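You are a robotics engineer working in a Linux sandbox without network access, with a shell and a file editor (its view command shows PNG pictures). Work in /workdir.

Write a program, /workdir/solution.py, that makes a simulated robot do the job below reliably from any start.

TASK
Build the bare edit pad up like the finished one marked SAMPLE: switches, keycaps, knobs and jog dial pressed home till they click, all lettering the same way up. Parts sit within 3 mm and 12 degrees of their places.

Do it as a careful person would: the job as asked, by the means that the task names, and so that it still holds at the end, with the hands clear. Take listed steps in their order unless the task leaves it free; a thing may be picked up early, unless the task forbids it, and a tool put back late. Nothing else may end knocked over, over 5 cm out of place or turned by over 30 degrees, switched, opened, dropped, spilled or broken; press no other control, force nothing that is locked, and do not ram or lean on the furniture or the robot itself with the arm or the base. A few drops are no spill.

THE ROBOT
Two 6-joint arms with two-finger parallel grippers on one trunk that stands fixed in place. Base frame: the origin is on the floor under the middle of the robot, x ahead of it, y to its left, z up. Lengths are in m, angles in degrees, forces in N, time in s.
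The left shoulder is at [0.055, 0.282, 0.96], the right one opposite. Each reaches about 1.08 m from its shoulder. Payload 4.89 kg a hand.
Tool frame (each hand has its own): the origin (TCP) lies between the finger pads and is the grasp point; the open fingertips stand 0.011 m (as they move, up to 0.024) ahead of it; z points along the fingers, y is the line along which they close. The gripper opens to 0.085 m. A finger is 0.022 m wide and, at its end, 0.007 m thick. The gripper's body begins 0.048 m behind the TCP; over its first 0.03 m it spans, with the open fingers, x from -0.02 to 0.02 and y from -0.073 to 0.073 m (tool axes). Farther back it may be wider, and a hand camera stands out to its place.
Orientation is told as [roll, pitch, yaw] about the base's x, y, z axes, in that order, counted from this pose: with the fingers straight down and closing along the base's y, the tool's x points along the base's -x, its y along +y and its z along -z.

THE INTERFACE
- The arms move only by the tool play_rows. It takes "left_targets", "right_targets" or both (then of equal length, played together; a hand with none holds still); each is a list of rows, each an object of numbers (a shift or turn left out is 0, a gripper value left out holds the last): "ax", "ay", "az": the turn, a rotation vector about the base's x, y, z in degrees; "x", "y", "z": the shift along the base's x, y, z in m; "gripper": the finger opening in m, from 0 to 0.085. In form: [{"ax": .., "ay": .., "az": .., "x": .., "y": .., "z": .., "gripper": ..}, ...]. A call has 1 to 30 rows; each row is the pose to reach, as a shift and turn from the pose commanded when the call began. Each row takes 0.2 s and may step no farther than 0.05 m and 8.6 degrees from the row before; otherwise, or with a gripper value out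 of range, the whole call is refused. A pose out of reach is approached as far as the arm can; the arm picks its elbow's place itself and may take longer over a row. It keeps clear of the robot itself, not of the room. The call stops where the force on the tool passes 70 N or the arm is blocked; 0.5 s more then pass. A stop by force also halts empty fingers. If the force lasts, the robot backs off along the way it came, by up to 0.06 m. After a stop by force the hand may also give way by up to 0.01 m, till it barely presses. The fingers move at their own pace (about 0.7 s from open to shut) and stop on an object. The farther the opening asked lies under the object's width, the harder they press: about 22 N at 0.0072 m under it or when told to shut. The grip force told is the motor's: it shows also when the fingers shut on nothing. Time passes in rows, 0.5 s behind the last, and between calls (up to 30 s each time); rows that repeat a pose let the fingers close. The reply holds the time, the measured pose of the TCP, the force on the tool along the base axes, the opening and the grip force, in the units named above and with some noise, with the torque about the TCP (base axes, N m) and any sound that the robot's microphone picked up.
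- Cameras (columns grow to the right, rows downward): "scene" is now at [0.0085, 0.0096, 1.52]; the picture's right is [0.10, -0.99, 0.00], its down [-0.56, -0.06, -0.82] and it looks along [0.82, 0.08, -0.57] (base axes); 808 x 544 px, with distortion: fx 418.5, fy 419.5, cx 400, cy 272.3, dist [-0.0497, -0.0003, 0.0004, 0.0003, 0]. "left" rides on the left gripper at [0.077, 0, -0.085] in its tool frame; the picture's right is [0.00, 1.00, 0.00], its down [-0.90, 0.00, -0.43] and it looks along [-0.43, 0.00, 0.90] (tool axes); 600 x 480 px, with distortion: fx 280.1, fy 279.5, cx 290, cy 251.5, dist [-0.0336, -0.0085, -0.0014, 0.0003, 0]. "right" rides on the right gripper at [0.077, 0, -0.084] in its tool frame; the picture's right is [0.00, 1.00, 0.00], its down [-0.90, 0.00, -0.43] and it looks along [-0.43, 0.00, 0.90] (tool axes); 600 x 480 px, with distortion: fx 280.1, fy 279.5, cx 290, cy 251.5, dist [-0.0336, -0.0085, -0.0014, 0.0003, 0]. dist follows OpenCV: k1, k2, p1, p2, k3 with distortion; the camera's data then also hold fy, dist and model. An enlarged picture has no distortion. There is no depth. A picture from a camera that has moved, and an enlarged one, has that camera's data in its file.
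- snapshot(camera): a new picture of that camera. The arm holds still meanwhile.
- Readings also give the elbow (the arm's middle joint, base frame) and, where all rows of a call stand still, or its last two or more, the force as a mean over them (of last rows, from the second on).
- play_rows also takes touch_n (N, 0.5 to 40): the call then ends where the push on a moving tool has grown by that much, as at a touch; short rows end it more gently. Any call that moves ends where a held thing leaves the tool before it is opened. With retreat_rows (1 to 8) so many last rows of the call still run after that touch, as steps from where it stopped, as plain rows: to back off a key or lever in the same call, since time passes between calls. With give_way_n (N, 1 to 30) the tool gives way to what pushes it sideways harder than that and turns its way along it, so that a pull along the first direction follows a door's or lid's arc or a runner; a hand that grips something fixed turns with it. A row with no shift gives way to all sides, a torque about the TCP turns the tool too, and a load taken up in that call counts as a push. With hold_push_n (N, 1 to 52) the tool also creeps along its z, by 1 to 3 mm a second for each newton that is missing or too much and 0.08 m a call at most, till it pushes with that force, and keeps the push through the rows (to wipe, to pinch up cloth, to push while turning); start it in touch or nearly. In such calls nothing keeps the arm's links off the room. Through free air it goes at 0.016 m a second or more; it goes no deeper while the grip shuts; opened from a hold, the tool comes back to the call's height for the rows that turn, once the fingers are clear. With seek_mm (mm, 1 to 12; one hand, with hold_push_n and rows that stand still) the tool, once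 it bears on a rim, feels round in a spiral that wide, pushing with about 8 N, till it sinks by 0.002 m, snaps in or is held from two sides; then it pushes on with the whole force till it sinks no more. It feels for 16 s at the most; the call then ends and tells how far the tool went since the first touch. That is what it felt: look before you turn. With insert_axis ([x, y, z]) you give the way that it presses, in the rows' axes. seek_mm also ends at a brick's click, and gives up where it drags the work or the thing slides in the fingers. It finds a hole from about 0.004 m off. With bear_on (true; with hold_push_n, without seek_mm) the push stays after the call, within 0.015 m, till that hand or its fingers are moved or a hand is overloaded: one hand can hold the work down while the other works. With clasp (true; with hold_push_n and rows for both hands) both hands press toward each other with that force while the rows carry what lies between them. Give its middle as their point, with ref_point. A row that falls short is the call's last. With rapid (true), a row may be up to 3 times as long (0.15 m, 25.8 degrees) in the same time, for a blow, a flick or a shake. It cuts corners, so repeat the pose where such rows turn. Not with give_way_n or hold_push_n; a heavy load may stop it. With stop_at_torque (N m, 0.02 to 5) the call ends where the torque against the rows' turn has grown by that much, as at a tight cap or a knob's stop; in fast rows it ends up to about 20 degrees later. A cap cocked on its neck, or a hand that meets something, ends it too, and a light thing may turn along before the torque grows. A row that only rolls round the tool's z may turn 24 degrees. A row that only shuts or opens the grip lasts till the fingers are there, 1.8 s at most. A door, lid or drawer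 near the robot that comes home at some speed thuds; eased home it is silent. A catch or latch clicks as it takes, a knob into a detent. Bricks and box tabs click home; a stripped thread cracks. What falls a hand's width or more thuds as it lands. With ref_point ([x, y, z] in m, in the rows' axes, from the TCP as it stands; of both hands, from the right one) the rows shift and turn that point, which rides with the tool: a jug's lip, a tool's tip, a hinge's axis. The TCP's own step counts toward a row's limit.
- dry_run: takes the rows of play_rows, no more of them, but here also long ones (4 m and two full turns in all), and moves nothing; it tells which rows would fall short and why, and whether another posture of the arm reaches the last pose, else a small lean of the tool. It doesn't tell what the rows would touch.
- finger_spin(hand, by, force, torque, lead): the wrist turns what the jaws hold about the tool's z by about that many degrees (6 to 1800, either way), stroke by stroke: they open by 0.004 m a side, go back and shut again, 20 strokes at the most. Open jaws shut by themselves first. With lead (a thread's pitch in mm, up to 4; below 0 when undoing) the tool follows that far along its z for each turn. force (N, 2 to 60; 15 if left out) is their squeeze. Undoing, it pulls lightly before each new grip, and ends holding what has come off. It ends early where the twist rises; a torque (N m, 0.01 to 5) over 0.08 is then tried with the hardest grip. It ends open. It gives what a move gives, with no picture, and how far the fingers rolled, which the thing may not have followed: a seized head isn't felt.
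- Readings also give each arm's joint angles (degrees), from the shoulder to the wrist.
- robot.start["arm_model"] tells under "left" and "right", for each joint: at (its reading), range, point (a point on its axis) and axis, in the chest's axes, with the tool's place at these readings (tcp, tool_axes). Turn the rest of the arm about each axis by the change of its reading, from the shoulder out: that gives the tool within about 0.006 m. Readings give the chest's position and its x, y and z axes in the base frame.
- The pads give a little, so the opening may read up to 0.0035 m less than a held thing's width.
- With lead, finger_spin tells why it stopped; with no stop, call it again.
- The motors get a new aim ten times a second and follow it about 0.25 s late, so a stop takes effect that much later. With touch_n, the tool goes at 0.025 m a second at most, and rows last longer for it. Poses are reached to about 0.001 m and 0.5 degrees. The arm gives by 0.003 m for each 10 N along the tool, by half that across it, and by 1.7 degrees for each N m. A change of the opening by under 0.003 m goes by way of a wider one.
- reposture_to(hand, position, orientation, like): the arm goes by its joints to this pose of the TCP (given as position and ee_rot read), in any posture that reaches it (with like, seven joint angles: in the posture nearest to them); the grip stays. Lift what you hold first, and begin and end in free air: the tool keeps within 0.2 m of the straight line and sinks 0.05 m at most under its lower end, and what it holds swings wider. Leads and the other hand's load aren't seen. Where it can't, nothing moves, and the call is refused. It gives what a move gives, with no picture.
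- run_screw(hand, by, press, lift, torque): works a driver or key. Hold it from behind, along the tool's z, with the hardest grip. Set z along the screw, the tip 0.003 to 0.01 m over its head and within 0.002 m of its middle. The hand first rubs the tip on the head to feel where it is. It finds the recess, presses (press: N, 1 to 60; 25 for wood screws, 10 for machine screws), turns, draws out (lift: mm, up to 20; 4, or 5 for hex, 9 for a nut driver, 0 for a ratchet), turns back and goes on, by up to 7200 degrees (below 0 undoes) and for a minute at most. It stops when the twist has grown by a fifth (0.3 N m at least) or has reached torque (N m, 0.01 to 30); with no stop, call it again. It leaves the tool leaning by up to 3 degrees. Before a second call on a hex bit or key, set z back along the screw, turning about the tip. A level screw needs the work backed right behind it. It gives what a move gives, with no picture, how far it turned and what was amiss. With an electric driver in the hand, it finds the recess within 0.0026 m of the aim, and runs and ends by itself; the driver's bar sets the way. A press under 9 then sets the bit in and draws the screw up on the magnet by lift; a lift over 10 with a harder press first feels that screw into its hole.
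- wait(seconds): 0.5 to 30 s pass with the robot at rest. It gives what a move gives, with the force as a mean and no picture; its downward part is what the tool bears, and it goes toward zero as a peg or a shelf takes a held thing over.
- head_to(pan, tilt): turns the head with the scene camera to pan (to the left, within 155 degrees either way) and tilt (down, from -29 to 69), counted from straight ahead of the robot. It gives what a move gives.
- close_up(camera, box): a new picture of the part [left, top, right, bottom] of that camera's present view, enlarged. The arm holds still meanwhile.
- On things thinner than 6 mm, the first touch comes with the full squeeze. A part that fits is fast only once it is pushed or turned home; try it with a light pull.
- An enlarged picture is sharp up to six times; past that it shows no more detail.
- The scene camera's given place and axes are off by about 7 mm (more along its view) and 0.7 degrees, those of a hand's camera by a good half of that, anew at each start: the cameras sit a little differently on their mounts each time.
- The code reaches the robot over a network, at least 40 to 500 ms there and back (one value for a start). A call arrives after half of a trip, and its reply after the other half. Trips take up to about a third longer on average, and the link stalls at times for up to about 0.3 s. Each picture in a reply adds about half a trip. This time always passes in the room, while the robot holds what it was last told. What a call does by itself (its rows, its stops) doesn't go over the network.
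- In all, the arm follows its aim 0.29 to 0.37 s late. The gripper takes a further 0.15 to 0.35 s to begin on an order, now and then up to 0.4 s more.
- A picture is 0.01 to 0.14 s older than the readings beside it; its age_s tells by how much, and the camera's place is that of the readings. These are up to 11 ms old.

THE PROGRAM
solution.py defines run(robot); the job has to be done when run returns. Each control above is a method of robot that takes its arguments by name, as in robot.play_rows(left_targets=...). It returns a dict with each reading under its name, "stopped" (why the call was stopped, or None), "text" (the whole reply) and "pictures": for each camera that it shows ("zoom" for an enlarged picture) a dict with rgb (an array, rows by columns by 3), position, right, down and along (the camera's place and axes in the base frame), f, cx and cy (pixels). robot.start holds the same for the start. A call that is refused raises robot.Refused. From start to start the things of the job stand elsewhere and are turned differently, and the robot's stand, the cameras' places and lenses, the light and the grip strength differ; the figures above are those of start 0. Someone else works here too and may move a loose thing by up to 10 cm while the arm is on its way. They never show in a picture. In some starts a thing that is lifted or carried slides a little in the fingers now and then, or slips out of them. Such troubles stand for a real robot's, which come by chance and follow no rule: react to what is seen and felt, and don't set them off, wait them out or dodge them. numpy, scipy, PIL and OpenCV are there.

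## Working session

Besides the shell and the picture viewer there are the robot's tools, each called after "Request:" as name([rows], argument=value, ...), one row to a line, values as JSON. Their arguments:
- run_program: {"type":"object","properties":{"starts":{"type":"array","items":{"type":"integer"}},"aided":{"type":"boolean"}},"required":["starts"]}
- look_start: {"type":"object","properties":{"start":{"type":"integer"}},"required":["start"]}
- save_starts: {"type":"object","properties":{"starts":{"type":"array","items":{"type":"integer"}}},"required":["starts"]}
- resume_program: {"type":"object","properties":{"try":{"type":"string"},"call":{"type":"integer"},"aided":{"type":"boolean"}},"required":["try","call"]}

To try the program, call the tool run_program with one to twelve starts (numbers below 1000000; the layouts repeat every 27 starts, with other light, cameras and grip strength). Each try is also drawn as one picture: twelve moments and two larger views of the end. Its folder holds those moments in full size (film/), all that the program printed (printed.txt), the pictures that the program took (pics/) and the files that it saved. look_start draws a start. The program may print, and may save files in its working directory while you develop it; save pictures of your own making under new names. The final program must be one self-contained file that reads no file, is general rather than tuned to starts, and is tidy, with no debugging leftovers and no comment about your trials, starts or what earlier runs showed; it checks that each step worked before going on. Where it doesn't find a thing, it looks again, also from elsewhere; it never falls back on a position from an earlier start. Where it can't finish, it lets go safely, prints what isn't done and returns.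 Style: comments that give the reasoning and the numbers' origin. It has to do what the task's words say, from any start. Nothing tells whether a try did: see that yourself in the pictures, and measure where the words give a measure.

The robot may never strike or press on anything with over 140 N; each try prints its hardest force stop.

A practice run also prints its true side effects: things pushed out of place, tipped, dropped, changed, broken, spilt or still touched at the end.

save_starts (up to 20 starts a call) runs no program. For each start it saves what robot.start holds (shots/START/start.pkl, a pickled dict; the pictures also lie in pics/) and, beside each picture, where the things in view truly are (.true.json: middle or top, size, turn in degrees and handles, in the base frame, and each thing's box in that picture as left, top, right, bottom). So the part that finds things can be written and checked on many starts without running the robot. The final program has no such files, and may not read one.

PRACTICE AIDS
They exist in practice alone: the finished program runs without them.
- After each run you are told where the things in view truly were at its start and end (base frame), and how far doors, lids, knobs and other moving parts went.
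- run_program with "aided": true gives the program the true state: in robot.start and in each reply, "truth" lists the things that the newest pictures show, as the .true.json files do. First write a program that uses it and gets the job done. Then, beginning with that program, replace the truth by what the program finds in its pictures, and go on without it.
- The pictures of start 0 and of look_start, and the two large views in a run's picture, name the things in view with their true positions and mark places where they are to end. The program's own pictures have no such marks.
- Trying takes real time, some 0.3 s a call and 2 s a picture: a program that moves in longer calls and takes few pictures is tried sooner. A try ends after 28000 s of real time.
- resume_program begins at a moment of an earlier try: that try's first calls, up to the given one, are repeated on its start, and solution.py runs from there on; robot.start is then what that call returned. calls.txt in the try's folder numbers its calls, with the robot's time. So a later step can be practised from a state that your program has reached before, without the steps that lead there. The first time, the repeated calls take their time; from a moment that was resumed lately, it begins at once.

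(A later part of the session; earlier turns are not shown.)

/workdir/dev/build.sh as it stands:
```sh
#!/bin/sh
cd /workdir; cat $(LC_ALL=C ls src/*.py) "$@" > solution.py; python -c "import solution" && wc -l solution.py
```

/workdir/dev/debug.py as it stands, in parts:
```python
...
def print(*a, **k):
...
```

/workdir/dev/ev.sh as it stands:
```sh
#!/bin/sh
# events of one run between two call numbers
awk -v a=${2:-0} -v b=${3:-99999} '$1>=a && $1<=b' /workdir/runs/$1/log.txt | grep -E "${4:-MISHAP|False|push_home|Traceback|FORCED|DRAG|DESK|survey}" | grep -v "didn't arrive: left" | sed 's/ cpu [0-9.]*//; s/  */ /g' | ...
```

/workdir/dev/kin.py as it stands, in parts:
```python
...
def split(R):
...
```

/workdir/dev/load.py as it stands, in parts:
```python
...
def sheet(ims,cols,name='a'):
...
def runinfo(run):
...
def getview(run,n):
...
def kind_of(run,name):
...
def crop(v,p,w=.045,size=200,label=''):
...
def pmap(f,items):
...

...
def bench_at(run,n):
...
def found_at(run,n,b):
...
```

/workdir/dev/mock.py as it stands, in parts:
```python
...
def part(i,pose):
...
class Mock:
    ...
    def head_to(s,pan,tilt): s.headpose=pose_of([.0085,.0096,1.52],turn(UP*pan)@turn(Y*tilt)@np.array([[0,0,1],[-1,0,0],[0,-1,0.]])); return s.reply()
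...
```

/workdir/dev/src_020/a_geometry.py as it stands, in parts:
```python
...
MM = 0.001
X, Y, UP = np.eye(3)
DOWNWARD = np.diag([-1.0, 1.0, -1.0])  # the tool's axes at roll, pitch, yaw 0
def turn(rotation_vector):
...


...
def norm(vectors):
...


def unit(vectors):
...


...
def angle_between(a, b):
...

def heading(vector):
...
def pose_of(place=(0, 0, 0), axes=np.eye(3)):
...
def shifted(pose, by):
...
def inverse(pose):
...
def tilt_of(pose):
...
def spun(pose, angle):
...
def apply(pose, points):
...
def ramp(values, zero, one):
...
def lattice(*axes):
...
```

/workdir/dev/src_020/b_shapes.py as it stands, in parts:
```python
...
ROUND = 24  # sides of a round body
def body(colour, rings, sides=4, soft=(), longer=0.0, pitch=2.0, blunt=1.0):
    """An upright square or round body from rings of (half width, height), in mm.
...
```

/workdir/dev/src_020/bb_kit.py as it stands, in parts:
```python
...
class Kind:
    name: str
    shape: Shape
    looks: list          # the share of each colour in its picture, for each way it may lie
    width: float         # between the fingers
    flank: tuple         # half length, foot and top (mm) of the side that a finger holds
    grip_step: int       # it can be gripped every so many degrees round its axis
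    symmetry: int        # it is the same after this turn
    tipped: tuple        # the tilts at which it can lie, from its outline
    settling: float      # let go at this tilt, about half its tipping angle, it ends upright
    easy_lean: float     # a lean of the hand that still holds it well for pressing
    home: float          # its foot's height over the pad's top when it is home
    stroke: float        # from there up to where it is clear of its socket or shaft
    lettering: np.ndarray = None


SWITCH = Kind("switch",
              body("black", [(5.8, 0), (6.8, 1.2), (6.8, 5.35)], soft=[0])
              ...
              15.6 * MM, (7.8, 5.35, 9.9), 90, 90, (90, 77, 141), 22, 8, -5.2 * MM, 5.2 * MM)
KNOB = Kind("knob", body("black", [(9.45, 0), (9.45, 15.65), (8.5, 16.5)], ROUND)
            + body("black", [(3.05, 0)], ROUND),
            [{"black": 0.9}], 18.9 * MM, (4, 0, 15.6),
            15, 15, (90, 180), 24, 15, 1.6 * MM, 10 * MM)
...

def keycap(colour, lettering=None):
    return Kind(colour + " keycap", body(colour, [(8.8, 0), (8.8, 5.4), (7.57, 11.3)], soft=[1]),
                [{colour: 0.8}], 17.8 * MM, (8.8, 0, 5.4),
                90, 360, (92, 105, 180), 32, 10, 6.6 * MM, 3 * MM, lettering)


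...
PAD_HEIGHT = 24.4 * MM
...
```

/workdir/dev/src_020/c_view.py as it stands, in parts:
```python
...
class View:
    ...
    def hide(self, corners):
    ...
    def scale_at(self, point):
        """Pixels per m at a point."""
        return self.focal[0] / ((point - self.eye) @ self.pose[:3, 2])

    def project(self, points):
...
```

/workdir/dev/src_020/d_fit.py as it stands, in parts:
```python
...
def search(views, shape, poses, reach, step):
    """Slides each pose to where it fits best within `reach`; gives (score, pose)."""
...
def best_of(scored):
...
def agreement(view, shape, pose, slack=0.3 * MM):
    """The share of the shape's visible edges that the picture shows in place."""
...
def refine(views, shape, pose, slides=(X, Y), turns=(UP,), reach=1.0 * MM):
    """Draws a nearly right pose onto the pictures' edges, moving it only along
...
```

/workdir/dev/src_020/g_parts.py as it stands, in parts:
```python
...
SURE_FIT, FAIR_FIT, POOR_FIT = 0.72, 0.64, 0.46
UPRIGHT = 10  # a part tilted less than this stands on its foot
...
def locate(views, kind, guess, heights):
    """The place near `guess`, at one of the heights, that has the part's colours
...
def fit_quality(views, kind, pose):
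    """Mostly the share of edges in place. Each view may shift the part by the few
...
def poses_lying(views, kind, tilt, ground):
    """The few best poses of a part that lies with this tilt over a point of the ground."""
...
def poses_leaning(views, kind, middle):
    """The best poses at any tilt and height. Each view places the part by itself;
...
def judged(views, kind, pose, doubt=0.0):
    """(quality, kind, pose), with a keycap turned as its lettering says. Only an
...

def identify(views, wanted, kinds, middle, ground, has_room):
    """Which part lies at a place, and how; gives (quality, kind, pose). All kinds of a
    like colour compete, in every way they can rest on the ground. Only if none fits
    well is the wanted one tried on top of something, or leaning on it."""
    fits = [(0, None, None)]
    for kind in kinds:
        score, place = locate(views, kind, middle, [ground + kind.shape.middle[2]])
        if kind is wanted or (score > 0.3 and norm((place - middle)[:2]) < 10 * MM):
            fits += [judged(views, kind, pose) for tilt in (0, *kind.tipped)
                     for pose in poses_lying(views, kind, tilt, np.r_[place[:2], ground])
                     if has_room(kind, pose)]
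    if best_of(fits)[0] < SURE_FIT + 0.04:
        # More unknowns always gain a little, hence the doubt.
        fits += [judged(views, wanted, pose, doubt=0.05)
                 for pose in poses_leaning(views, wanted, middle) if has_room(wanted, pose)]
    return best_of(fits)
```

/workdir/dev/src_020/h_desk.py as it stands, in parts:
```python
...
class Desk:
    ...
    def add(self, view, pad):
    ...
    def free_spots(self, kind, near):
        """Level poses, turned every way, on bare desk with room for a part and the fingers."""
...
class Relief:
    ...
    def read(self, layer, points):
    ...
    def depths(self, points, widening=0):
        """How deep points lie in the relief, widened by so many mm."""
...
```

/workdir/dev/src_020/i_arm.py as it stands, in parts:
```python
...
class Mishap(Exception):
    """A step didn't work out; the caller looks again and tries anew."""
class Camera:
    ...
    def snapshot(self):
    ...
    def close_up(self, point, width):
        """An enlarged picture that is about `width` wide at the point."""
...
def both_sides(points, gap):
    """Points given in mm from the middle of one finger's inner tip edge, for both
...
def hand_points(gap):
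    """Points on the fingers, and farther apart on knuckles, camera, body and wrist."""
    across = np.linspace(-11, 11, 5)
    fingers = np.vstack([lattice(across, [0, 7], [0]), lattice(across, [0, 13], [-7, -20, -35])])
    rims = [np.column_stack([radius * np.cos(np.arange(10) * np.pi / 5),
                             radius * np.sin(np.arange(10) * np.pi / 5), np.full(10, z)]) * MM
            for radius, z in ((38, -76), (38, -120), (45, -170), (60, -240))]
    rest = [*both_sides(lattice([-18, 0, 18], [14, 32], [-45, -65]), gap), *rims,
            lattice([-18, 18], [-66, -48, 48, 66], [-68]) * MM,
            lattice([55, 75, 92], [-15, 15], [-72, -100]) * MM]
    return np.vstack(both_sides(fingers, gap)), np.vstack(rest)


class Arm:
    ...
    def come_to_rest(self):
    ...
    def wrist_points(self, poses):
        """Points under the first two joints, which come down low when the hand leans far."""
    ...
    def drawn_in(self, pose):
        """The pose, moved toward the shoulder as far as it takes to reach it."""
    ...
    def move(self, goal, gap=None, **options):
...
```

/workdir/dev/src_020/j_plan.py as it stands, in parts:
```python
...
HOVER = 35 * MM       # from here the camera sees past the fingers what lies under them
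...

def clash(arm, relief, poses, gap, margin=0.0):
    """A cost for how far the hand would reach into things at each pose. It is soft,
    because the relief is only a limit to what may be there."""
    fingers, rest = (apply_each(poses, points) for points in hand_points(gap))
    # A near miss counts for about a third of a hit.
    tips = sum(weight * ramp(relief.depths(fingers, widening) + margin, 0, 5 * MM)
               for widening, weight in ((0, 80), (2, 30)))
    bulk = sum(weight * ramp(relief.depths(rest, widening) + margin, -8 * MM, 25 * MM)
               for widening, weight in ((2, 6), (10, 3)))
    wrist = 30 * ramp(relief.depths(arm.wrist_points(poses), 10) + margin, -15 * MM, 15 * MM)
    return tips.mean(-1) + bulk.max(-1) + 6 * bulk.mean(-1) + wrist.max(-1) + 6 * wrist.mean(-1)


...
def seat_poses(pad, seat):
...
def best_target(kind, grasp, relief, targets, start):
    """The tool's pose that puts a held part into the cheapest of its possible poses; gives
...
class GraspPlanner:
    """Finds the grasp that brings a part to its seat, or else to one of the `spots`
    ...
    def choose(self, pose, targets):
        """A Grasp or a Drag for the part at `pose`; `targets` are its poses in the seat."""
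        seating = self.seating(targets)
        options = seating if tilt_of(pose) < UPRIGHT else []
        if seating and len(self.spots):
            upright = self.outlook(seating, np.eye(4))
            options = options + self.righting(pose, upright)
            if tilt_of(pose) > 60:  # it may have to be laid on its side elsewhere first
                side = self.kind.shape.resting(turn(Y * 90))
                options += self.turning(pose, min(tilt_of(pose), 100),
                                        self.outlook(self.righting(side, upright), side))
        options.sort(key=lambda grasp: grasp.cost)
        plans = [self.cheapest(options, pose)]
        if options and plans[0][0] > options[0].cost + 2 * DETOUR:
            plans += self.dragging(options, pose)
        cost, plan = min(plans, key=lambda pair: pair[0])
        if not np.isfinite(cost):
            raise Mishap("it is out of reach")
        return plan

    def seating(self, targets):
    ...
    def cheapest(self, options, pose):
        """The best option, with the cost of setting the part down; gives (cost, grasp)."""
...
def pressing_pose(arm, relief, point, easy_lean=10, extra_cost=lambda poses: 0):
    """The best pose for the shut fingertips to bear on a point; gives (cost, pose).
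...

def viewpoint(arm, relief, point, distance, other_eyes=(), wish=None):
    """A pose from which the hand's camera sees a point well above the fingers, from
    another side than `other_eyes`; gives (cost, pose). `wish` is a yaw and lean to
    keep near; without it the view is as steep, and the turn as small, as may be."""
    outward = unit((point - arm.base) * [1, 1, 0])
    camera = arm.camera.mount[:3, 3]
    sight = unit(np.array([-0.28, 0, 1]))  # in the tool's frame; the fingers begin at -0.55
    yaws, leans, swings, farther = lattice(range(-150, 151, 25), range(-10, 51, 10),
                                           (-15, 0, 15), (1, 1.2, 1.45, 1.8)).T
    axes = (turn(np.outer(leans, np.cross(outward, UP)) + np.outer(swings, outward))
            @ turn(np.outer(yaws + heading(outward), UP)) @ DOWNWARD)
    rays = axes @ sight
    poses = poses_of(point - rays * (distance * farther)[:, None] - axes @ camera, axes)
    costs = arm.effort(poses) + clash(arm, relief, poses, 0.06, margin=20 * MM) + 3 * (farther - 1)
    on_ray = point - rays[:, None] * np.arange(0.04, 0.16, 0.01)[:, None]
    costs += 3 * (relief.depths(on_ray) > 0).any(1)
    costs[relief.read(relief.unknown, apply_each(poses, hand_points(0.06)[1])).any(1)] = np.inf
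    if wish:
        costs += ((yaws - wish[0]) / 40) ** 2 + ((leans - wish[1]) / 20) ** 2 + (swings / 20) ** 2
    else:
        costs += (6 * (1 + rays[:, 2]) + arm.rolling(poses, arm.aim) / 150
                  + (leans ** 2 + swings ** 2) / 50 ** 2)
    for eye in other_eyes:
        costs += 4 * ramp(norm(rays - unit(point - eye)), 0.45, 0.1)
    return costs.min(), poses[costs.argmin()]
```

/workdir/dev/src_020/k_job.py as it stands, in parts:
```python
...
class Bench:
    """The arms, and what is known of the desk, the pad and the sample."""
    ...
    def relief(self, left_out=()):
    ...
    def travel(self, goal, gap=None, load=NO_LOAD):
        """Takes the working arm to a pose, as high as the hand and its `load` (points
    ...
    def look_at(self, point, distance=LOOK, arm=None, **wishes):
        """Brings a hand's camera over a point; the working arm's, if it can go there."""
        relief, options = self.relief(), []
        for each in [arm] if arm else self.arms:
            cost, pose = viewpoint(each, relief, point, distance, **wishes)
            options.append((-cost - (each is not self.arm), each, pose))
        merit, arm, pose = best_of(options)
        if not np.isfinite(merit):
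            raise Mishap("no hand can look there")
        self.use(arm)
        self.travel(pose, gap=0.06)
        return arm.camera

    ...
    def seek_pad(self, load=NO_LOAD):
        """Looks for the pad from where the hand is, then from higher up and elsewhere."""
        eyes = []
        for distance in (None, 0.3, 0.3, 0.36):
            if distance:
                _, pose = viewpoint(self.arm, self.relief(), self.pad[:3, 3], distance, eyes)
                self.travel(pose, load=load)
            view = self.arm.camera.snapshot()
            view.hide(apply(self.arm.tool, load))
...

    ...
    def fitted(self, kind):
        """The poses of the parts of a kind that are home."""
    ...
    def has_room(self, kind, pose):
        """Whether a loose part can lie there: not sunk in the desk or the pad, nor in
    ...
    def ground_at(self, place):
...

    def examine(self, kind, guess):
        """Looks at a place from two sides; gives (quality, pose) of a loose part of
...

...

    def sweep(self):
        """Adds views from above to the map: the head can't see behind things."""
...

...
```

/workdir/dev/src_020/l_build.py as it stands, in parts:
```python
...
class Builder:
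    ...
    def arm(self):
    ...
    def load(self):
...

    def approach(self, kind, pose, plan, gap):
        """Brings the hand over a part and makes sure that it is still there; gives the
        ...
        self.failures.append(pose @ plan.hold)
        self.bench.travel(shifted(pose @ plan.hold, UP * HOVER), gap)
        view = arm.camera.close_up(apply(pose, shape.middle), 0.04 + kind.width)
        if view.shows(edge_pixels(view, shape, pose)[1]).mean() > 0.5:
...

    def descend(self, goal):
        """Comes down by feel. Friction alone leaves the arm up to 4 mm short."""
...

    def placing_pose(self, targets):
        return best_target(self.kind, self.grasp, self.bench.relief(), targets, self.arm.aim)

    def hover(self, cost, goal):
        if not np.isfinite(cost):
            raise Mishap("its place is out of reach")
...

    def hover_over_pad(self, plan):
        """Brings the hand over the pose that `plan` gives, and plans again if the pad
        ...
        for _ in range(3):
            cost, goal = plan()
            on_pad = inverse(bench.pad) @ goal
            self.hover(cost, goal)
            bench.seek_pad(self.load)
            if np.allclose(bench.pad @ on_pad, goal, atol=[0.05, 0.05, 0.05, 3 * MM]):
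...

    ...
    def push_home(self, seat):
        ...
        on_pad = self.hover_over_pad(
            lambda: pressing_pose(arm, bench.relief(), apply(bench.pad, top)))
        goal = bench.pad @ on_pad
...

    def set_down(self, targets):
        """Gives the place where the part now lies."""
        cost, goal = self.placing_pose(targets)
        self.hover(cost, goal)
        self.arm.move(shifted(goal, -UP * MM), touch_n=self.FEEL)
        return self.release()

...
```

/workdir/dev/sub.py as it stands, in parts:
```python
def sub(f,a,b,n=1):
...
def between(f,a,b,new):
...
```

View /workdir/pics/a.png

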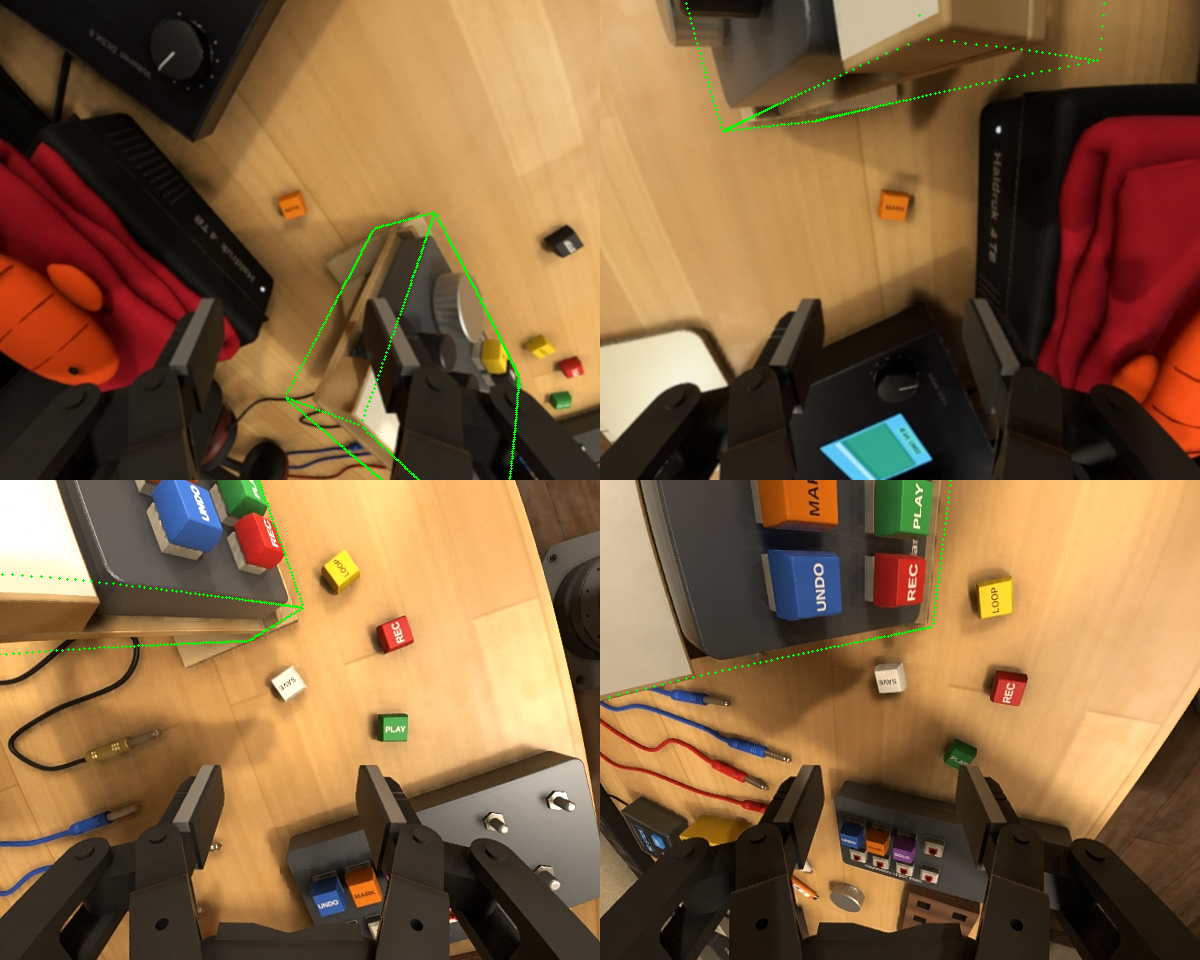

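```bash
cd /workdir; cat > dev/exp_hand.py <<'E'

def run(robot):
    b = Bench(robot); arm = b.arms[0]
    b.arms[1].move(b.arms[1].parking)
    robot.head_to(pan=5, tilt=15); b.head.snapshot(); ims = []
    for yaw in (0, 90, -90, 160):
        arm.move(pose_of([0.62, 0.08, 1.22], turn(Y * 15) @ turn(UP * yaw) @ DOWNWARD), 0.025); arm.come_to_rest()
        v = b.head.close_up(apply(arm.tool, [0, 0, -0.11]), 0.5)
        im = v.rgb.copy()
        for u in v.project(np.vstack([apply(arm.tool, np.vstack(hand_points(arm.gap))), arm.wrist_points(arm.tool)])):
            cv2.circle(im, tuple(u.round().astype(int)), 1, (0, 255, 0), -1)
        ims.append(im[:, 200:600])
    cv2.imwrite('hand.png', np.uint8(255 * (np.hstack(ims)[..., ::-1] / 255) ** .7))
E
dev/build.sh dev/exp_hand.py
```

```text
2158 solution.py
```

Request:
run_program(starts=[25], aided=true)

```text
start 25: the program ran to its end; ended at 29 s after 16 calls; force stops 0; side effects: none; picture: runs/021_start25/film.png
truly, at the start (base frame, m): bare edit pad middle [0.814, 0.095, 0.798], turned -177.0 degrees; key switch middle [0.902, 0.323, 0.787], turned -168.0 degrees; rec keycap middle [0.798, -0.062, 0.786], turned -89.0 degrees; key switch middle [0.852, 0.402, 0.787], turned -127.0 degrees; play keycap middle [0.817, -0.006, 0.786], turned 163.0 degrees; key switch middle [0.721, 0.32, 0.787], turned 43.0 degrees; stop keycap middle [0.778, -0.22, 0.786], turned -77.0 degrees; key switch middle [0.744, -0.126, 0.787], turned 27.0 degrees; loop keycap middle [0.819, -0.11, 0.786], turned -73.0 degrees; key switch middle [0.721, 0.229, 0.787], turned 63.0 degrees; undo keycap middle [0.716, -0.024, 0.786], turned 179.0 degrees; key switch middle [0.878, 0.181, 0.787],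 turned 126.0 degrees; mark keycap middle [0.933, -0.355, 0.786], turned -16.0 degrees; key switch middle [0.759, -0.007, 0.787], turned -84.0 degrees; solo keycap middle [0.93, 0.01, 0.786], turned 171.0 degrees; key switch middle [0.863, -0.009, 0.787], turned 52.0 degrees
truly, at the end (base frame, m): bare edit pad middle [0.814, 0.095, 0.798], turned -177.0 degrees; key switch middle [0.902, 0.323, 0.787], turned -168.0 degrees; rec keycap middle [0.798, -0.062, 0.786], turned -89.0 degrees; key switch middle [0.852, 0.402, 0.787], turned -127.0 degrees; play keycap middle [0.817, -0.006, 0.786], turned 163.0 degrees; key switch middle [0.721, 0.32, 0.787], turned 43.0 degrees; stop keycap middle [0.778, -0.22, 0.786], turned -77.0 degrees; key switch middle [0.744, -0.126, 0.787], turned 27.0 degrees; loop keycap middle [0.819, -0.11, 0.786], turned -73.0 degrees; key switch middle [0.721, 0.229, 0.787], turned 63.0 degrees; undo keycap middle [0.716, -0.024, 0.786], turned 179.0 degrees; key switch middle [0.878, 0.181, 0.787], turned 126.0 degrees; mark keycap middle [0.933, -0.355, 0.786], turned -16.0 degrees; key switch middle [0.759, -0.007, 0.787], turned -84.0 degrees; solo keycap middle [0.93, 0.01, 0.786], turned 171.0 degrees; key switch middle [0.863, -0.009, 0.787], turned 52.0 degrees
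```

View /workdir/runs/021_start25/hand.png

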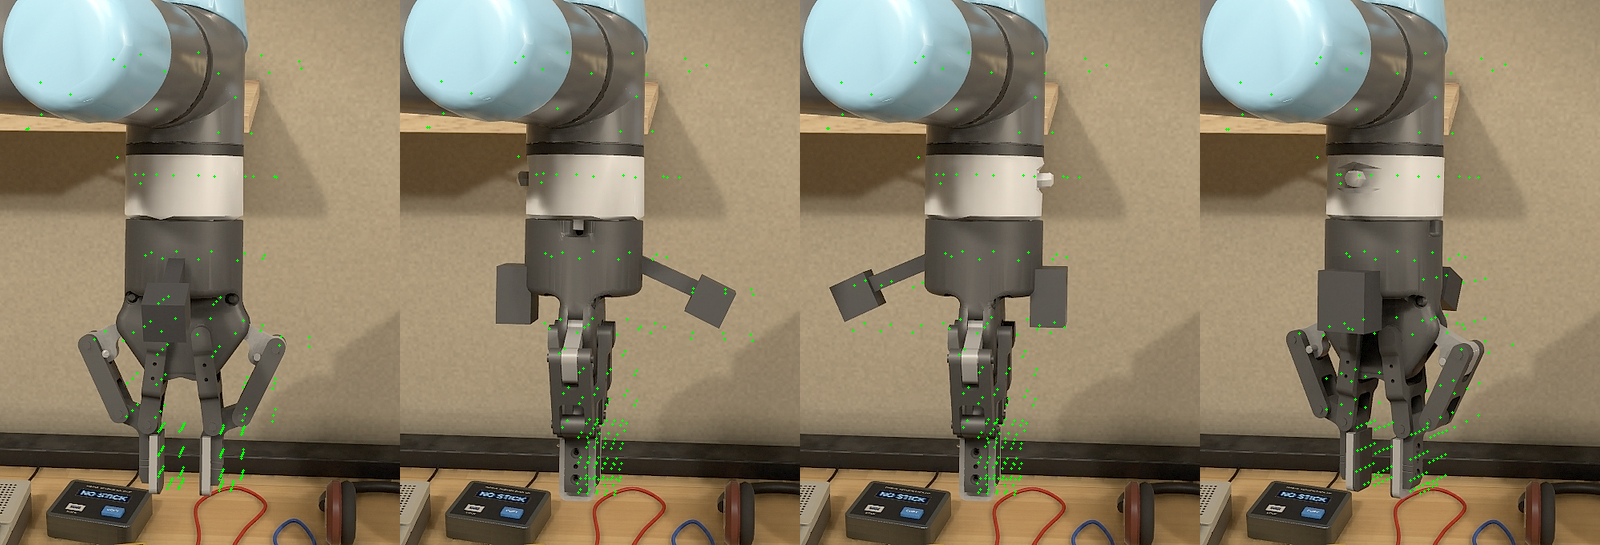

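```bash
cd /workdir; dev/ev.sh 020_start18 915 1125 "id knob.*-> knob|grasp|MISHAP|FORCED|truth small|survey" 150; echo;  dev/ev.sh 020_start26 1060 1152 "id knob|grasp|MISHAP|FORCED|truth small|survey|set down|picked|!" 170
```

```text
 918 1620 FORCED DROP knob [775.3 287.8 846.1]
 929 1636 id knob [925, 929] [874.1 51.5 788.1] -> knob q 0.39 [867.9 55.3 813.3] yaw -6.5 tilt 90.0
 929 1636 id knob [925, 929] [874.1 14. 817.2] -> knob q 0.35 [868.4 54. 813.3] yaw -7.9 tilt 90.0
 937 1652 id knob [933, 937] [774.6 272.9 794.1] -> knob q 0.18 [767.3 271. 796.2] yaw 93.7 tilt 91.4
 945 1666 id knob [941, 945] [724.7 206.2 794.1] -> knob q 0.86 [724.3 206.5 779.9] yaw -11.2 tilt 0.0
 945 1666 grasp knob left cost 0.2 seat slant 6 lean 6 tip [0.5 0. 2.6] stretch 0.563 roll -5 clash 0.0
 977 1719 id knob [973, 977] [735.2 359.2 794.1] -> knob q 0.80 [739.1 365.4 789.2] yaw -117.2 tilt 90.0
 977 1719 grasp knob left cost 6.1 DESK tilt 12 slant 40 lean 50 tip [-0.8 0. 7.1] stretch 0.524 roll 65 clash 0.0
 989 1744 FORCED DROP knob [759.6 141.7 816.6]
1008 1769 id knob [1004, 1008] [690.2 -63.8 788.1] -> knob q 0.47 [700.1 -65.8 789.2] yaw 179.7 tilt 90.0
1016 1783 id knob [1012, 1016] [805.7 41.2 817.2] -> knob q 0.18 [795.5 51.2 809.7] yaw 176.9 tilt 94.8
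1024 1799 id knob [1020, 1024] [837.2 111.7 827.1] -> knob q 0.41 [849. 106.4 813.3] yaw -171.5 tilt 90.0
1024 1799 id knob [1020, 1024] [844.7 110.2 817.2] -> knob q 0.41 [849. 106.4 813.3] yaw -171.5 tilt 90.0
1032 1820 id knob [1028, 1032] [1014.2 380.2 830.1] -> knob q 0.55 [1009.2 382.9 822.4] yaw 2.1 tilt 62.7
1041 1830 survey
1044 1849 truth small pad knob [-163. 467. 9.] -158.0 90
1044 1849 truth small pad knob [874. 14. 814.] -111.0 0
1065 1878 id knob [1061, 1065] [841.4 113.4 817.2] -> knob q 0.51 [825.8 121.1 823.2] yaw 120.0 tilt 90.9
1089 1926 id knob [1085, 1089] [874.4 116.4 788.1] -> knob q 0.33 [887.5 122. 813.3] yaw -179.9 tilt 90.0
1089 1926 id knob [1085, 1089] [883.4 125.4 817.2] -> knob q 0.33 [887.5 122. 813.3] yaw -179.9 tilt 90.0
1105 1951 id knob [1101, 1105] [1012.4 381.9 830.1] -> knob q 0.68 [1008. 381.7 824.2] yaw -23.2 tilt 61.9
1106 1951 grasp knob left cost 13.6 DESK tilt 62 slant 50 lean 112 tip [-1.4 0. 6.2] stretch 0.676 roll -5 clash 40.5
1109 1966 MISHAP it is no longer where it was
1118 1982 id knob [1114, 1118] [1016.7 380.1 833.1] -> knob q 0.53 [1023.6 386.5 830.1] yaw -9.8 tilt 131.6

1060 1888 picked knob gap 18.9
1063 1895 FORCED DROP knob [977.7 309.9 817. ]
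1078 1914 id knob [1074, 1078] [986. 352.1 794.3] -> knob q 0.89 [985. 351.7 796.6] yaw -175.6 tilt 180.0
1082 1932 grasp knob left DRAG [-55. 0. 0.] slant 15 lean 165 tip [ 6.3 7.3 -2.7] stretch 0.779 roll 129 clash 0.0
1090 1948 ! play_rows stopped in row 5 (left hand): the force on the tool changed by as much []
1100 1964 id knob [1096, 1100] [930. 351.7 794.3] -> knob q 0.89 [929.9 351.3 796.6] yaw -176.3 tilt 180.0
1101 1964 grasp knob left cost 12.3 DESK tilt 100 slant 25 lean 155 tip [ 0. 1. 10.4] stretch 0.789 roll 97 clash 0.0
1109 1984 picked knob gap 18.2
1113 1994 set down [809.2 406. 791.2]
1121 2004 id knob [1117, 1121] [809.2 409. 791.3] -> knob q 0.77 [813. 402.8 789.5] yaw 120.1 tilt 90.0
1121 2004 grasp knob left cost 6.9 DESK tilt 12 slant 40 lean 50 tip [-0.8 0. 7.1] stretch 0.565 roll -81 clash 0.0
1128 2022 picked knob gap 18.9
1130 2030 ! play_rows stopped in row 1 (left hand): the force on the tool changed by as much []
1132 2033 set down [956.3 332.8 791.4]
1140 2042 id knob [1136, 1140] [954.8 329.8 794.3] -> knob q 0.89 [954.8 330.9 796.6] yaw -170.2 tilt 180.0
1141 2042 grasp knob left DRAG [-27.5 47.6 0. ] slant 10 lean 170 tip [ 8. -5.7 -1.9] stretch 0.772 roll -137 clash 0.0
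1148 2059 ! play_rows stopped in row 5 (left hand): the force on the tool changed by as much []
```

```bash
cd /workdir; export OMP_NUM_THREADS=1; cat > dev/t.py <<'E'
exec(open('dev/load.py').read())
C=[]
for f in sorted(glob.glob('runs/0[12][890]*/log.txt')):
    run=f.split('/')[-2]
    for m in re.finditer(r' id knob \[(\d+), (\d+)\] \[(.*?)\] -> knob q (0\.[6-9]\d) \[(.*?)\] yaw (\S+) tilt (\S+)',open(f).read()):
        if abs(float(m[7])-90)<6 and float(m[4])>.7 and float(m[5].split()[2])<795: C.append((run,int(m[1]),int(m[2]),np.array(m[3].split(),float)*MM))
def f(c):
    run,a,b,p=c; vs=[getview(run,a),getview(run,b)]; h=runinfo(run)['desk']; k=KNOB
    _,p=locate(vs,k,p,[h+.009]); q,pose=best_of((fit_quality(vs,k,x),x) for x in poses_lying(vs,k,90,np.r_[p[:2],h]))
    fl=refine(vs,k.shape,pose@pose_of(2*k.shape.middle,turn(X*180))); q2=fit_quality(vs,k,fl); mid=apply(pose,k.shape.middle)
    out=[]
    for v in vs:
        im=crop(v,mid,.04,180,'%s:%d %.2f/%.2f %+.2f'%(run[9:],v.n,q,q2,unit(v.eye-mid)@pose[:3,2])); out.append(np.uint8(255*(im/255)**.55))
    return np.hstack(out)
sheet(pmap(f,C[-16:]),4)
E
python dev/t.py
```

```text
(no output)
```

View /workdir/pics/a.png

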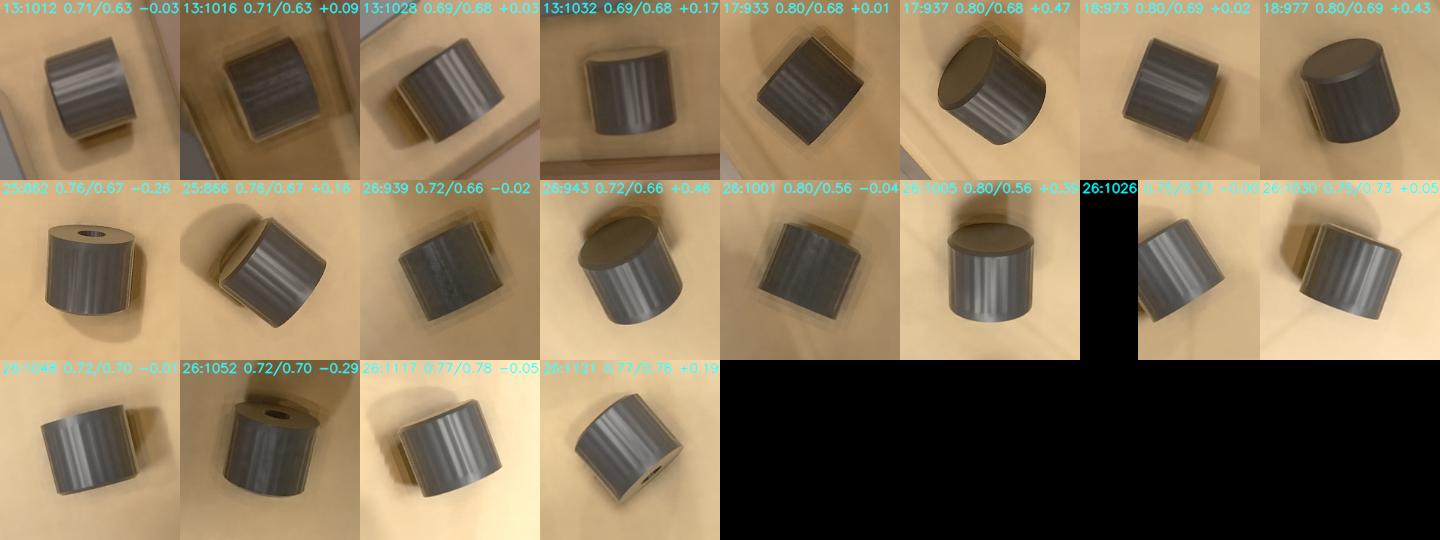

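```bash
cd /workdir && export OMP_NUM_THREADS=1 && cat > /tmp/e.py <<'E'
exec(open('/workdir/dev/sub.py').read())
sub('c_view.py','''        return self.focal[0] / ((point - self.eye) @ self.pose[:3, 2])''','''        return self.focal[0] / max((point - self.eye) @ self.pose[:3, 2], 0.05)''')
between('i_arm.py','''    """Points on the fingers, and farther''','''    return np.vstack(both_sides(fingers''','''    """Points on the fingers; and, farther apart, on knuckles, body, camera and the
    box opposite it. What the data sheet leaves out was measured in pictures of the hand."""
    across = np.linspace(-11, 11, 5)
    fingers = np.vstack([lattice(across, [0, 7], [0]), lattice(across, [0, 13], [-7, -20, -35])])
    rims = [np.column_stack([radius * np.cos(np.arange(10) * np.pi / 5),
                             radius * np.sin(np.arange(10) * np.pi / 5), np.full(10, z)]) * MM
            for radius, z in ((39, -95), (39, -130), (48, -170), (60, -240))]
    rest = [*both_sides(lattice([-18, 0, 18], [14, 32], [-45, -65]), gap), *rims,
            lattice([-18, 18], [-66, -48, 48, 66], [-68]) * MM,
            lattice([-57, 58, 77, 97], [-17, 17], [-80, -110]) * MM]
''')
sub('bb_kit.py','''    lettering: np.ndarray = None

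''','''    lettering: np.ndarray = None
    bore: Shape = None   # the mouth of the hole in a round part's foot

''')
between('bb_kit.py','KNOB = Kind(','def keycap(','''

def round_part(name, colour, radius, height, bore, settling):
    """Sizes in mm; the top has a small chamfer."""
    wall, mouth = height - 0.9, body("black", [(bore, 0)], ROUND)
    return Kind(name, body(colour, [(radius, 0), (radius, wall), (radius - 0.95, height)], ROUND)
                + mouth, [{colour: 0.9}], 2 * radius * MM, (4.5, 0, wall),
                15, 15, (90, 180), settling, 15, 1.6 * MM, 10 * MM, bore=mouth)


KNOB = round_part("knob", "black", 9.45, 16.5, bore=3.05, settling=24)
DIAL = round_part("jog dial", "grey", 21.95, 15.3, bore=4.05, settling=35)


''')
sub('g_parts.py','''def identify(views''','''def right_way_round(view, kind, pose):
    """A round part on its side has nearly the same outline end for end. The view has
    to face one end, which then shows the bore or doesn't."""
    flipped = pose @ pose_of(2 * kind.shape.middle, turn(X * 180))
    facing, averted = sorted((pose, flipped), key=lambda each: norm(each[:3, 3] - view.eye))
    return facing if agreement(view, kind.bore, facing, slack=0.7 * MM) > 0.3 else averted


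def identify(views''')
sub('g_parts.py','''        # More unknowns always gain a little, hence the doubt.
        fits += [judged(views, wanted, pose, doubt=0.05)
                 for pose in poses_leaning(views, wanted, middle) if has_room(wanted, pose)]
''','''        for pose in poses_leaning(views, wanted, middle):
            if has_room(wanted, pose):
                # More unknowns always gain a little, and what is high up is more
                # likely a control of some device.
                aloft = apply(pose, wanted.shape.corners)[:, 2].min() - ground
                doubt = np.interp(aloft / MM, [12, 30], [0.05, 0.15])
                fits.append(judged(views, wanted, pose, doubt))
''')
between('k_job.py','    def examine(self','    def sweep(self','''    def look_closely(self, kind, place, **wishes):
        camera = self.look_at(place, **wishes)
        self.desk.add(camera.snapshot(), self.pad)
        view = camera.close_up(place, 0.07 + 1.6 * kind.width)
        for home in self.fitted(kind):
            view.hide(apply(home, kind.shape.corners))
        return view

    def examine(self, kind, guess):
        """Looks at a place from two sides; gives (quality, pose) of a loose part of
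        this kind there."""
        views, heights = [], self.desk.height + kind.shape.middle[2] + np.arange(0, 46, 3) * MM
        place = guess = np.r_[guess[:2], self.ground_at(guess) + kind.shape.middle[2]]
        for _ in range(2):
            views.append(self.look_closely(kind, place, other_eyes=[view.eye for view in views],
                                           arm=self.arm if views else None))
            score, place = locate(views, kind, place, heights if views[1:] else [place[2]])
            if score < 0.12:
                return 0, None
        quality, pose = self.recognise(views, kind, place)
        if pose is None and self.ground_at(guess) > self.desk.height:
            # On the dark pad, the colours may have led to a shadow beside the part.
            quality, pose = self.recognise(views, kind, guess + UP * kind.stroke / 2)
        if pose is None:
            return 0, None
        middle = apply(pose, kind.shape.middle)
        if middle[2] > self.desk.height + PAD_HEIGHT:
            self.seek_pad()  # so high up, it may be a fitted part on a pad that has been moved
        if kind.bore and abs(tilt_of(pose) - 90) < 25:
            pose = right_way_round(self.look_closely(kind, middle, along=pose[:3, 2]), kind, pose)
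        if kind.bore and tilt_of(pose) > UPRIGHT:
            pose = spun(pose, heading(pose[2, :2]))  # so that the fingers can close on a level line
        return (quality, pose) if self.has_room(kind, pose) else (0, None)

    def recognise(self, views, kind, place):
        """Nothing but parts gets onto the pad, so a weaker fit will do there."""
        ground = self.ground_at(place)
        quality, seen, pose = identify(views, kind, {seat.kind for seat in self.seats}, place,
                                       ground, self.has_room)
        quality += 0.05 * (ground > self.desk.height)
        return (quality, pose) if seen is kind and quality > FAIR_FIT else (0, None)

''')
sub('j_plan.py','''def viewpoint(arm, relief, point, distance, other_eyes=(), wish=None):
    """A pose from which the hand's camera sees a point well above the fingers, from
    another side than `other_eyes`; gives (cost, pose). `wish` is a yaw and lean to
    keep near; without it the view is as steep, and the turn as small, as may be."""''','''def viewpoint(arm, relief, point, distance, other_eyes=(), wish=None, along=None):
    """A pose from which the hand's camera sees a point well above the fingers, from
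    another side than `other_eyes` and partly `along` an axis; gives (cost, pose). `wish`
    is a yaw and lean to keep near; without it the view is steep and the turn small."""''')
sub('j_plan.py','''    for eye in other_eyes:
        costs += 4''','''    if along is not None:
        costs += 10 * ramp(abs(rays @ along), 0.5, 0.1)
    for eye in other_eyes:
        costs += 4''')
# never go into a bad clash
sub('j_plan.py','''    return tips.mean(-1) + bulk.max(-1) + 6 * bulk.mean(-1) + wrist.max(-1) + 6 * wrist.mean(-1)
''','''    cost = tips.mean(-1) + sum(part.max(-1) + 6 * part.mean(-1) for part in (bulk, wrist))
    return np.where(cost < 25, cost, np.inf)
''')
sub('j_plan.py','''    """A cost for how far the hand would reach into things at each pose. It is soft,
    because the relief is only a limit to what may be there."""''','''    """A cost for how far the hand would reach into things at each pose. Only a deep
    clash rules a pose out, because the relief is but a limit to what may be there."""''')
E
python /tmp/e.py; grep -h " grasp " runs/0[12][5-90]*/log.txt | sed 's/.*clash //; s/ cpu.*//' | sort -n | awk '{a[NR]=$1} END{print NR; for(i=NR-40;i<=NR;i++) printf "%s ",a[i]; print ""}'
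cat > dev/t.py <<'E'
exec(open('dev/load.py').read())
C=[]
for f in sorted(glob.glob('runs/0[12][890]*/log.txt')):
    run=f.split('/')[-2]
    for m in re.finditer(r' id (knob|jog dial) \[(\d+), (\d+)\] \[(.*?)\] -> \1 q (0\.[5-9]\d) \[(.*?)\] yaw (\S+) tilt (\S+)',open(f).read()):
        if abs(float(m[8])-90)<8 and (float(m[5])>.7 and float(m[6].split()[2])<795 or m[1]!='knob'): C.append((run,m[1],int(m[2]),int(m[3]),np.array(m[4].split(),float)*MM))
def f(c):
    run,k,a,b,p=c; vs=[getview(run,a),getview(run,b)]; h=runinfo(run)['desk']; k=kind_of(run,k)
    _,p=locate(vs,k,p,h+np.arange(.008,.04,.003)); q,_,pose=identify(vs,k,[k],p,h,lambda *a:True); mid=apply(pose,k.shape.middle); s='%s %s %.2f'%(run,k.name,q)
    for v in vs:
        fl=pose@pose_of(2*k.shape.middle,turn(X*180)); fa=min((pose,fl),key=lambda e:norm(e[:3,3]-v.eye))
        s+='  | %d %+.2f bore %.2f'%(v.n,unit(v.eye-mid)@pose[:3,2],agreement(v,k.bore,fa,slack=.7*MM))
    return s
print('\n'.join(pmap(f,C)))
E
python dev/t.py
```

```text
1145
16.0 19.0 19.0 19.1 19.5 19.7 21.2 21.2 21.4 22.8 23.5 24.0 24.1 24.4 25.3 26.1 27.5 27.6 29.1 29.3 29.4 30.4 31.3 32.3 33.6 33.9 34.7 35.0 35.1 35.4 35.4 35.6 35.7 36.0 36.2 36.9 37.0 37.2 37.8 40.5 40.7 
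018_start13 knob 0.72  | 1012 -0.06 bore 0.75  | 1016 +0.06 bore 0.77
018_start13 knob 0.70  | 1028 +0.03 bore 0.77  | 1032 +0.17 bore 0.47
019_start17 knob 0.81  | 933 +0.01 bore 0.74  | 937 +0.47 bore 0.26
019_start18 jog dial 0.76  | 1396 +0.13 bore 0.26  | 1400 -0.42 bore 0.79
019_start18 jog dial 0.72  | 1429 +0.07 bore 0.67  | 1433 -0.08 bore 0.69
019_start26 jog dial 0.46  | 1164 +0.17 bore 0.58  | 1168 -0.19 bore 0.71
019_start26 jog dial 0.66  | 1172 +0.16 bore 0.08  | 1176 +0.54 bore 0.08
019_start26 jog dial 0.75  | 1197 +0.11 bore 0.38  | 1201 -0.46 bore 0.79
019_start26 jog dial 0.73  | 1238 +0.08 bore 0.54  | 1242 -0.46 bore 0.79
019_start26 jog dial 0.76  | 1246 +0.17 bore 0.07  | 1250 -0.20 bore 0.67
020_start18 knob 0.80  | 973 +0.02 bore 0.79  | 977 +0.43 bore 0.17
020_start25 knob 0.75  | 862 -0.26 bore 0.79  | 866 +0.16 bore 0.72
020_start26 knob 0.76  | 939 +0.03 bore 0.79  | 943 +0.50 bore 0.32
020_start26 knob 0.80  | 1001 -0.04 bore 0.79  | 1005 +0.39 bore 0.43
020_start26 knob 0.76  | 1026 -0.00 bore 0.78  | 1030 +0.05 bore 0.72
020_start26 knob 0.73  | 1048 -0.01 bore 0.78  | 1052 -0.29 bore 0.78
020_start26 knob 0.77  | 1117 -0.05 bore 0.80  | 1121 +0.19 bore 0.71
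```

```bash
cd /workdir && python - <<'E'
import glob,re
for f in sorted(glob.glob('runs/0[12][890]*/log.txt')):
    L=open(f).read().splitlines()
    for i,l in enumerate(L):
        m=re.search(r' grasp (.*?) (left|right) (\S+ \S+ \S+).*clash ([\d.]+)',l)
        if m and float(m[4])>4:
            nx=[x for x in L[i+1:i+14] if 'picked' in x or 'MISHAP' in x or ' id ' in x][:1]
            print(f[5:16],l.split()[0],m[1],m[3],m[4],'->',nx and nx[0][11:55].strip())
E
```

```text
019_start14 258 switch cost 0.0 seat 8.1 -> picked switch gap 15.6
019_start14 669 black keycap cost 6.0 DESK 25.3 -> picked black keycap gap 17.4
019_start18 1323 jog dial cost 1.6 seat 4.1 -> picked jog dial gap 44.0
019_start18 1539 switch cost 6.0 DESK 6.7 -> MISHAP it is no longer where it was
019_start18 1552 switch cost 0.3 seat 13.6 -> MISHAP the hand was stopped on its way down
019_start20 623 blue keycap cost 0.7 seat 4.3 -> picked blue keycap gap 17.9
019_start20 1335 knob cost 10.2 DESK 16.0 -> MISHAP the hand was stopped on its way down
019_start20 2618 knob cost 12.6 DESK 13.6 -> MISHAP the hand was stopped on its way down
020_start17 454 switch cost 10.8 DESK 8.8 -> MISHAP the hand was stopped on its way down
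020_start18 1106 knob cost 13.6 DESK 40.5 -> MISHAP it is no longer where it was
020_start25 401 orange keycap cost 3.1 DESK 10.3 -> MISHAP the hand was stopped on its way down
020_start25 414 orange keycap cost 4.1 DESK 11.4 -> MISHAP the hand was stopped on its way down
```

```bash
cd /workdir && export OMP_NUM_THREADS=1 && cat > /tmp/e.py <<'E'
exec(open('/workdir/dev/sub.py').read())
sub('j_plan.py','cost < 25','cost < 35')
sub('j_plan.py','((2, 6), (10, 3))','((2, 9), (10, 3))')
between('g_parts.py','def right_way_round','def identify(views','''def right_way_round(view, kind, pose):
    """A round part on its side has nearly the same outline end for end. An end that
    faces the camera settles it: the foot shows most of the bore's rim, the top little."""
    flipped = pose @ pose_of(2 * kind.shape.middle, turn(X * 180))
    facing, averted = sorted((pose, flipped), key=lambda each: norm(each[:3, 3] - view.eye))
    if angle_between(facing[:3, 2], facing[:3, 3] - view.eye) > 72:
        return pose
    return facing if agreement(view, kind.bore, facing, slack=0.6 * MM) > 0.55 else averted


''')
sub('l_build.py','''        self.bench.travel(shifted(pose @ plan.hold, UP * HOVER), gap)
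''','''        self.hover(pose @ plan.hold, gap)
''')
between('l_build.py','    def placing_pose','    def hover_over_pad','''    def placing_pose(self, targets):
        return feasible(*best_target(self.kind, self.grasp, self.bench.relief(), targets,
                                     self.arm.aim))

''')
sub('l_build.py','''    def approach(self''','''    def hover(self, goal, gap=None):
        """Brings the hand over a pose; by feel from where its body might touch something."""
        over = shifted(goal, UP * HOVER)
        body_points = apply(over, hand_points(self.arm.gap)[1])
        lift = max(self.bench.relief().depths(body_points, widening=10).max(), 0)
        self.bench.travel(self.arm.drawn_in(shifted(over, UP * lift)), gap, self.load)
        if lift:
            self.descend(over)

    def approach(self''')
sub('l_build.py','''            cost, goal = plan()
            on_pad = inverse(bench.pad) @ goal
            self.hover(cost, goal)
''','''            goal = plan()
            on_pad = inverse(bench.pad) @ goal
            self.hover(goal)
''')
sub('l_build.py','lambda: pressing_pose(arm, bench.relief(), apply(bench.pad, top)))','lambda: feasible(*pressing_pose(arm, bench.relief(), apply(bench.pad, top))))')
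sub('l_build.py','''        cost, goal = self.placing_pose(targets)
        self.hover(cost, goal)
''','''        goal = self.placing_pose(targets)
        self.hover(goal)
''')
sub('j_plan.py','''        cost, plan = min(plans, key=lambda pair: pair[0])
        if not np.isfinite(cost):
            raise Mishap("it is out of reach")
        return plan
''','''        return feasible(*min(plans, key=lambda pair: pair[0]))
''')
sub('j_plan.py','''def clash(arm''','''def feasible(cost, plan):
    if not np.isfinite(cost):
        raise Mishap("the hand can't get there")
    return plan


def clash(arm''')
sub('k_job.py','''            options.append((-cost - (each is not self.arm), each, pose))
        merit, arm, pose = best_of(options)
        if not np.isfinite(merit):
            raise Mishap("no hand can look there")
''','''            options.append((cost + (each is not self.arm), (each, pose)))
        arm, pose = feasible(*min(options, key=lambda pair: pair[0]))
''')
sub('k_job.py','''                _, pose = viewpoint(self.arm, self.relief(), self.pad[:3, 3], distance, eyes)
                self.travel(pose, load=load)
''','''                plan = viewpoint(self.arm, self.relief(), self.pad[:3, 3], distance, eyes)
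                self.travel(feasible(*plan), load=load)
''')
E
python /tmp/e.py && dev/build.sh dev/debug.py && python dev/tg.py 020_start25:401 020_start25:584 020_start20:743 020_start20:762 020_start18:717 020_start26:672
```

```text
2280 solution.py
start25:584 DRAG [-27.  48.   0.] slant 25 clash 0.0 left  [-0.14 -9.06 15.53] cpu 0.6
start20:762 DRAG [-48. -28.   0.] slant 20 clash 0.1 right  [ 8.64 -3.69 14.72] cpu 0.7
start26:672 DESK slant 40 clash 0.0 left cost 18.4 [0.   2.71 8.8 ] cpu 0.4
start25:401 DESK slant 0 clash 14.0 right cost 4.1 [-4.   0.   1.8] cpu 0.6
start20:743 DESK slant 15 clash 3.2 right cost 10.7 [-0.52  0.    4.64] cpu 0.6
start18:717 DRAG [-26. -15.   0.] slant 30 clash 0.2 right  [ 6.78 -5.39 16.3 ] cpu 0.6
```

```bash
cd /workdir && export OMP_NUM_THREADS=1 && cat > dev/t.py <<'E'
exec(open('dev/load.py').read())
def f(a):
    run,n=a.split(':'); n=int(n); b=bench_at(run,n); k,pose=found_at(run,n,b); seat=[s for s in b.seats if not s.done and s.kind.name==k.name][0]
    rel=b.relief([(k.shape,pose)]); spots=b.desk.free_spots(k,b.pad[:3,3]-.1*X); P=GraspPlanner(b.arms,rel,k,spots,[])
    old=P.dragging; out=[a]
    def dr(o,p):
        r=sorted(old(o,p),key=lambda x:x[0]); out.append('now %.1f least %.1f'%(P.cheapest(o,p)[0],o[0].cost))
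        for c,d in r[:4]: out.append('  %.1f %s %s after %.1f full %.1f'%(c,d.arm.side,(d.way/MM).round(),P.cheapest(o[:100]+o[100::len(o)//300+1],shifted(p,d.way))[0],P.cheapest(o,shifted(p,d.way))[0]))
        return r
    P.dragging=dr; P.choose(pose,seat_poses(b.pad,seat)); return '\n'.join(out)
print('\n'.join(pmap(f,['020_start25:401','020_start20:743','020_start26:672','020_start26:561'])))
E
python dev/t.py
```

```text
020_start25:401
now 18.7 least 0.0
  23.9 right [-55.   0.   0.] after 7.4 full 7.4
  30.5 right [-30.   0.   0.] after 18.0 full 16.8
  30.7 right [-15.   0.   0.] after 18.0 full 18.0
  31.2 right [-13.   7.   0.] after 18.5 full 18.5
020_start20:743
now 14.5 least 0.0
  16.3 right [ 15. -26.   0.] after 8.5 full 8.5
  16.9 right [30.  0.  0.] after 9.2 full 9.2
  19.1 right [-26. -15.   0.] after 10.7 full 10.7
  19.9 right [ -0. -15.   0.] after 12.4 full 11.7
020_start26:672
now 20.2 least 3.6
  24.8 left [-13.   7.   0.] after 16.9 full 16.8
  24.9 left [-15.  26.   0.] after 16.6 full 16.0
  24.9 left [-7. 13.  0.] after 17.0 full 16.8
  25.2 left [ 0. 15.  0.] after 17.3 full 17.1
020_start26:561
now 12.4 least 0.5
  19.3 right [-15.   0.   0.] after 12.9 full 12.3
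  19.3 right [-13.   7.   0.] after 12.9 full 12.4
  19.3 right [-7. 13.  0.] after 12.9 full 12.4
  19.3 right [ 0. 15.  0.] after 12.9 full 12.4
```

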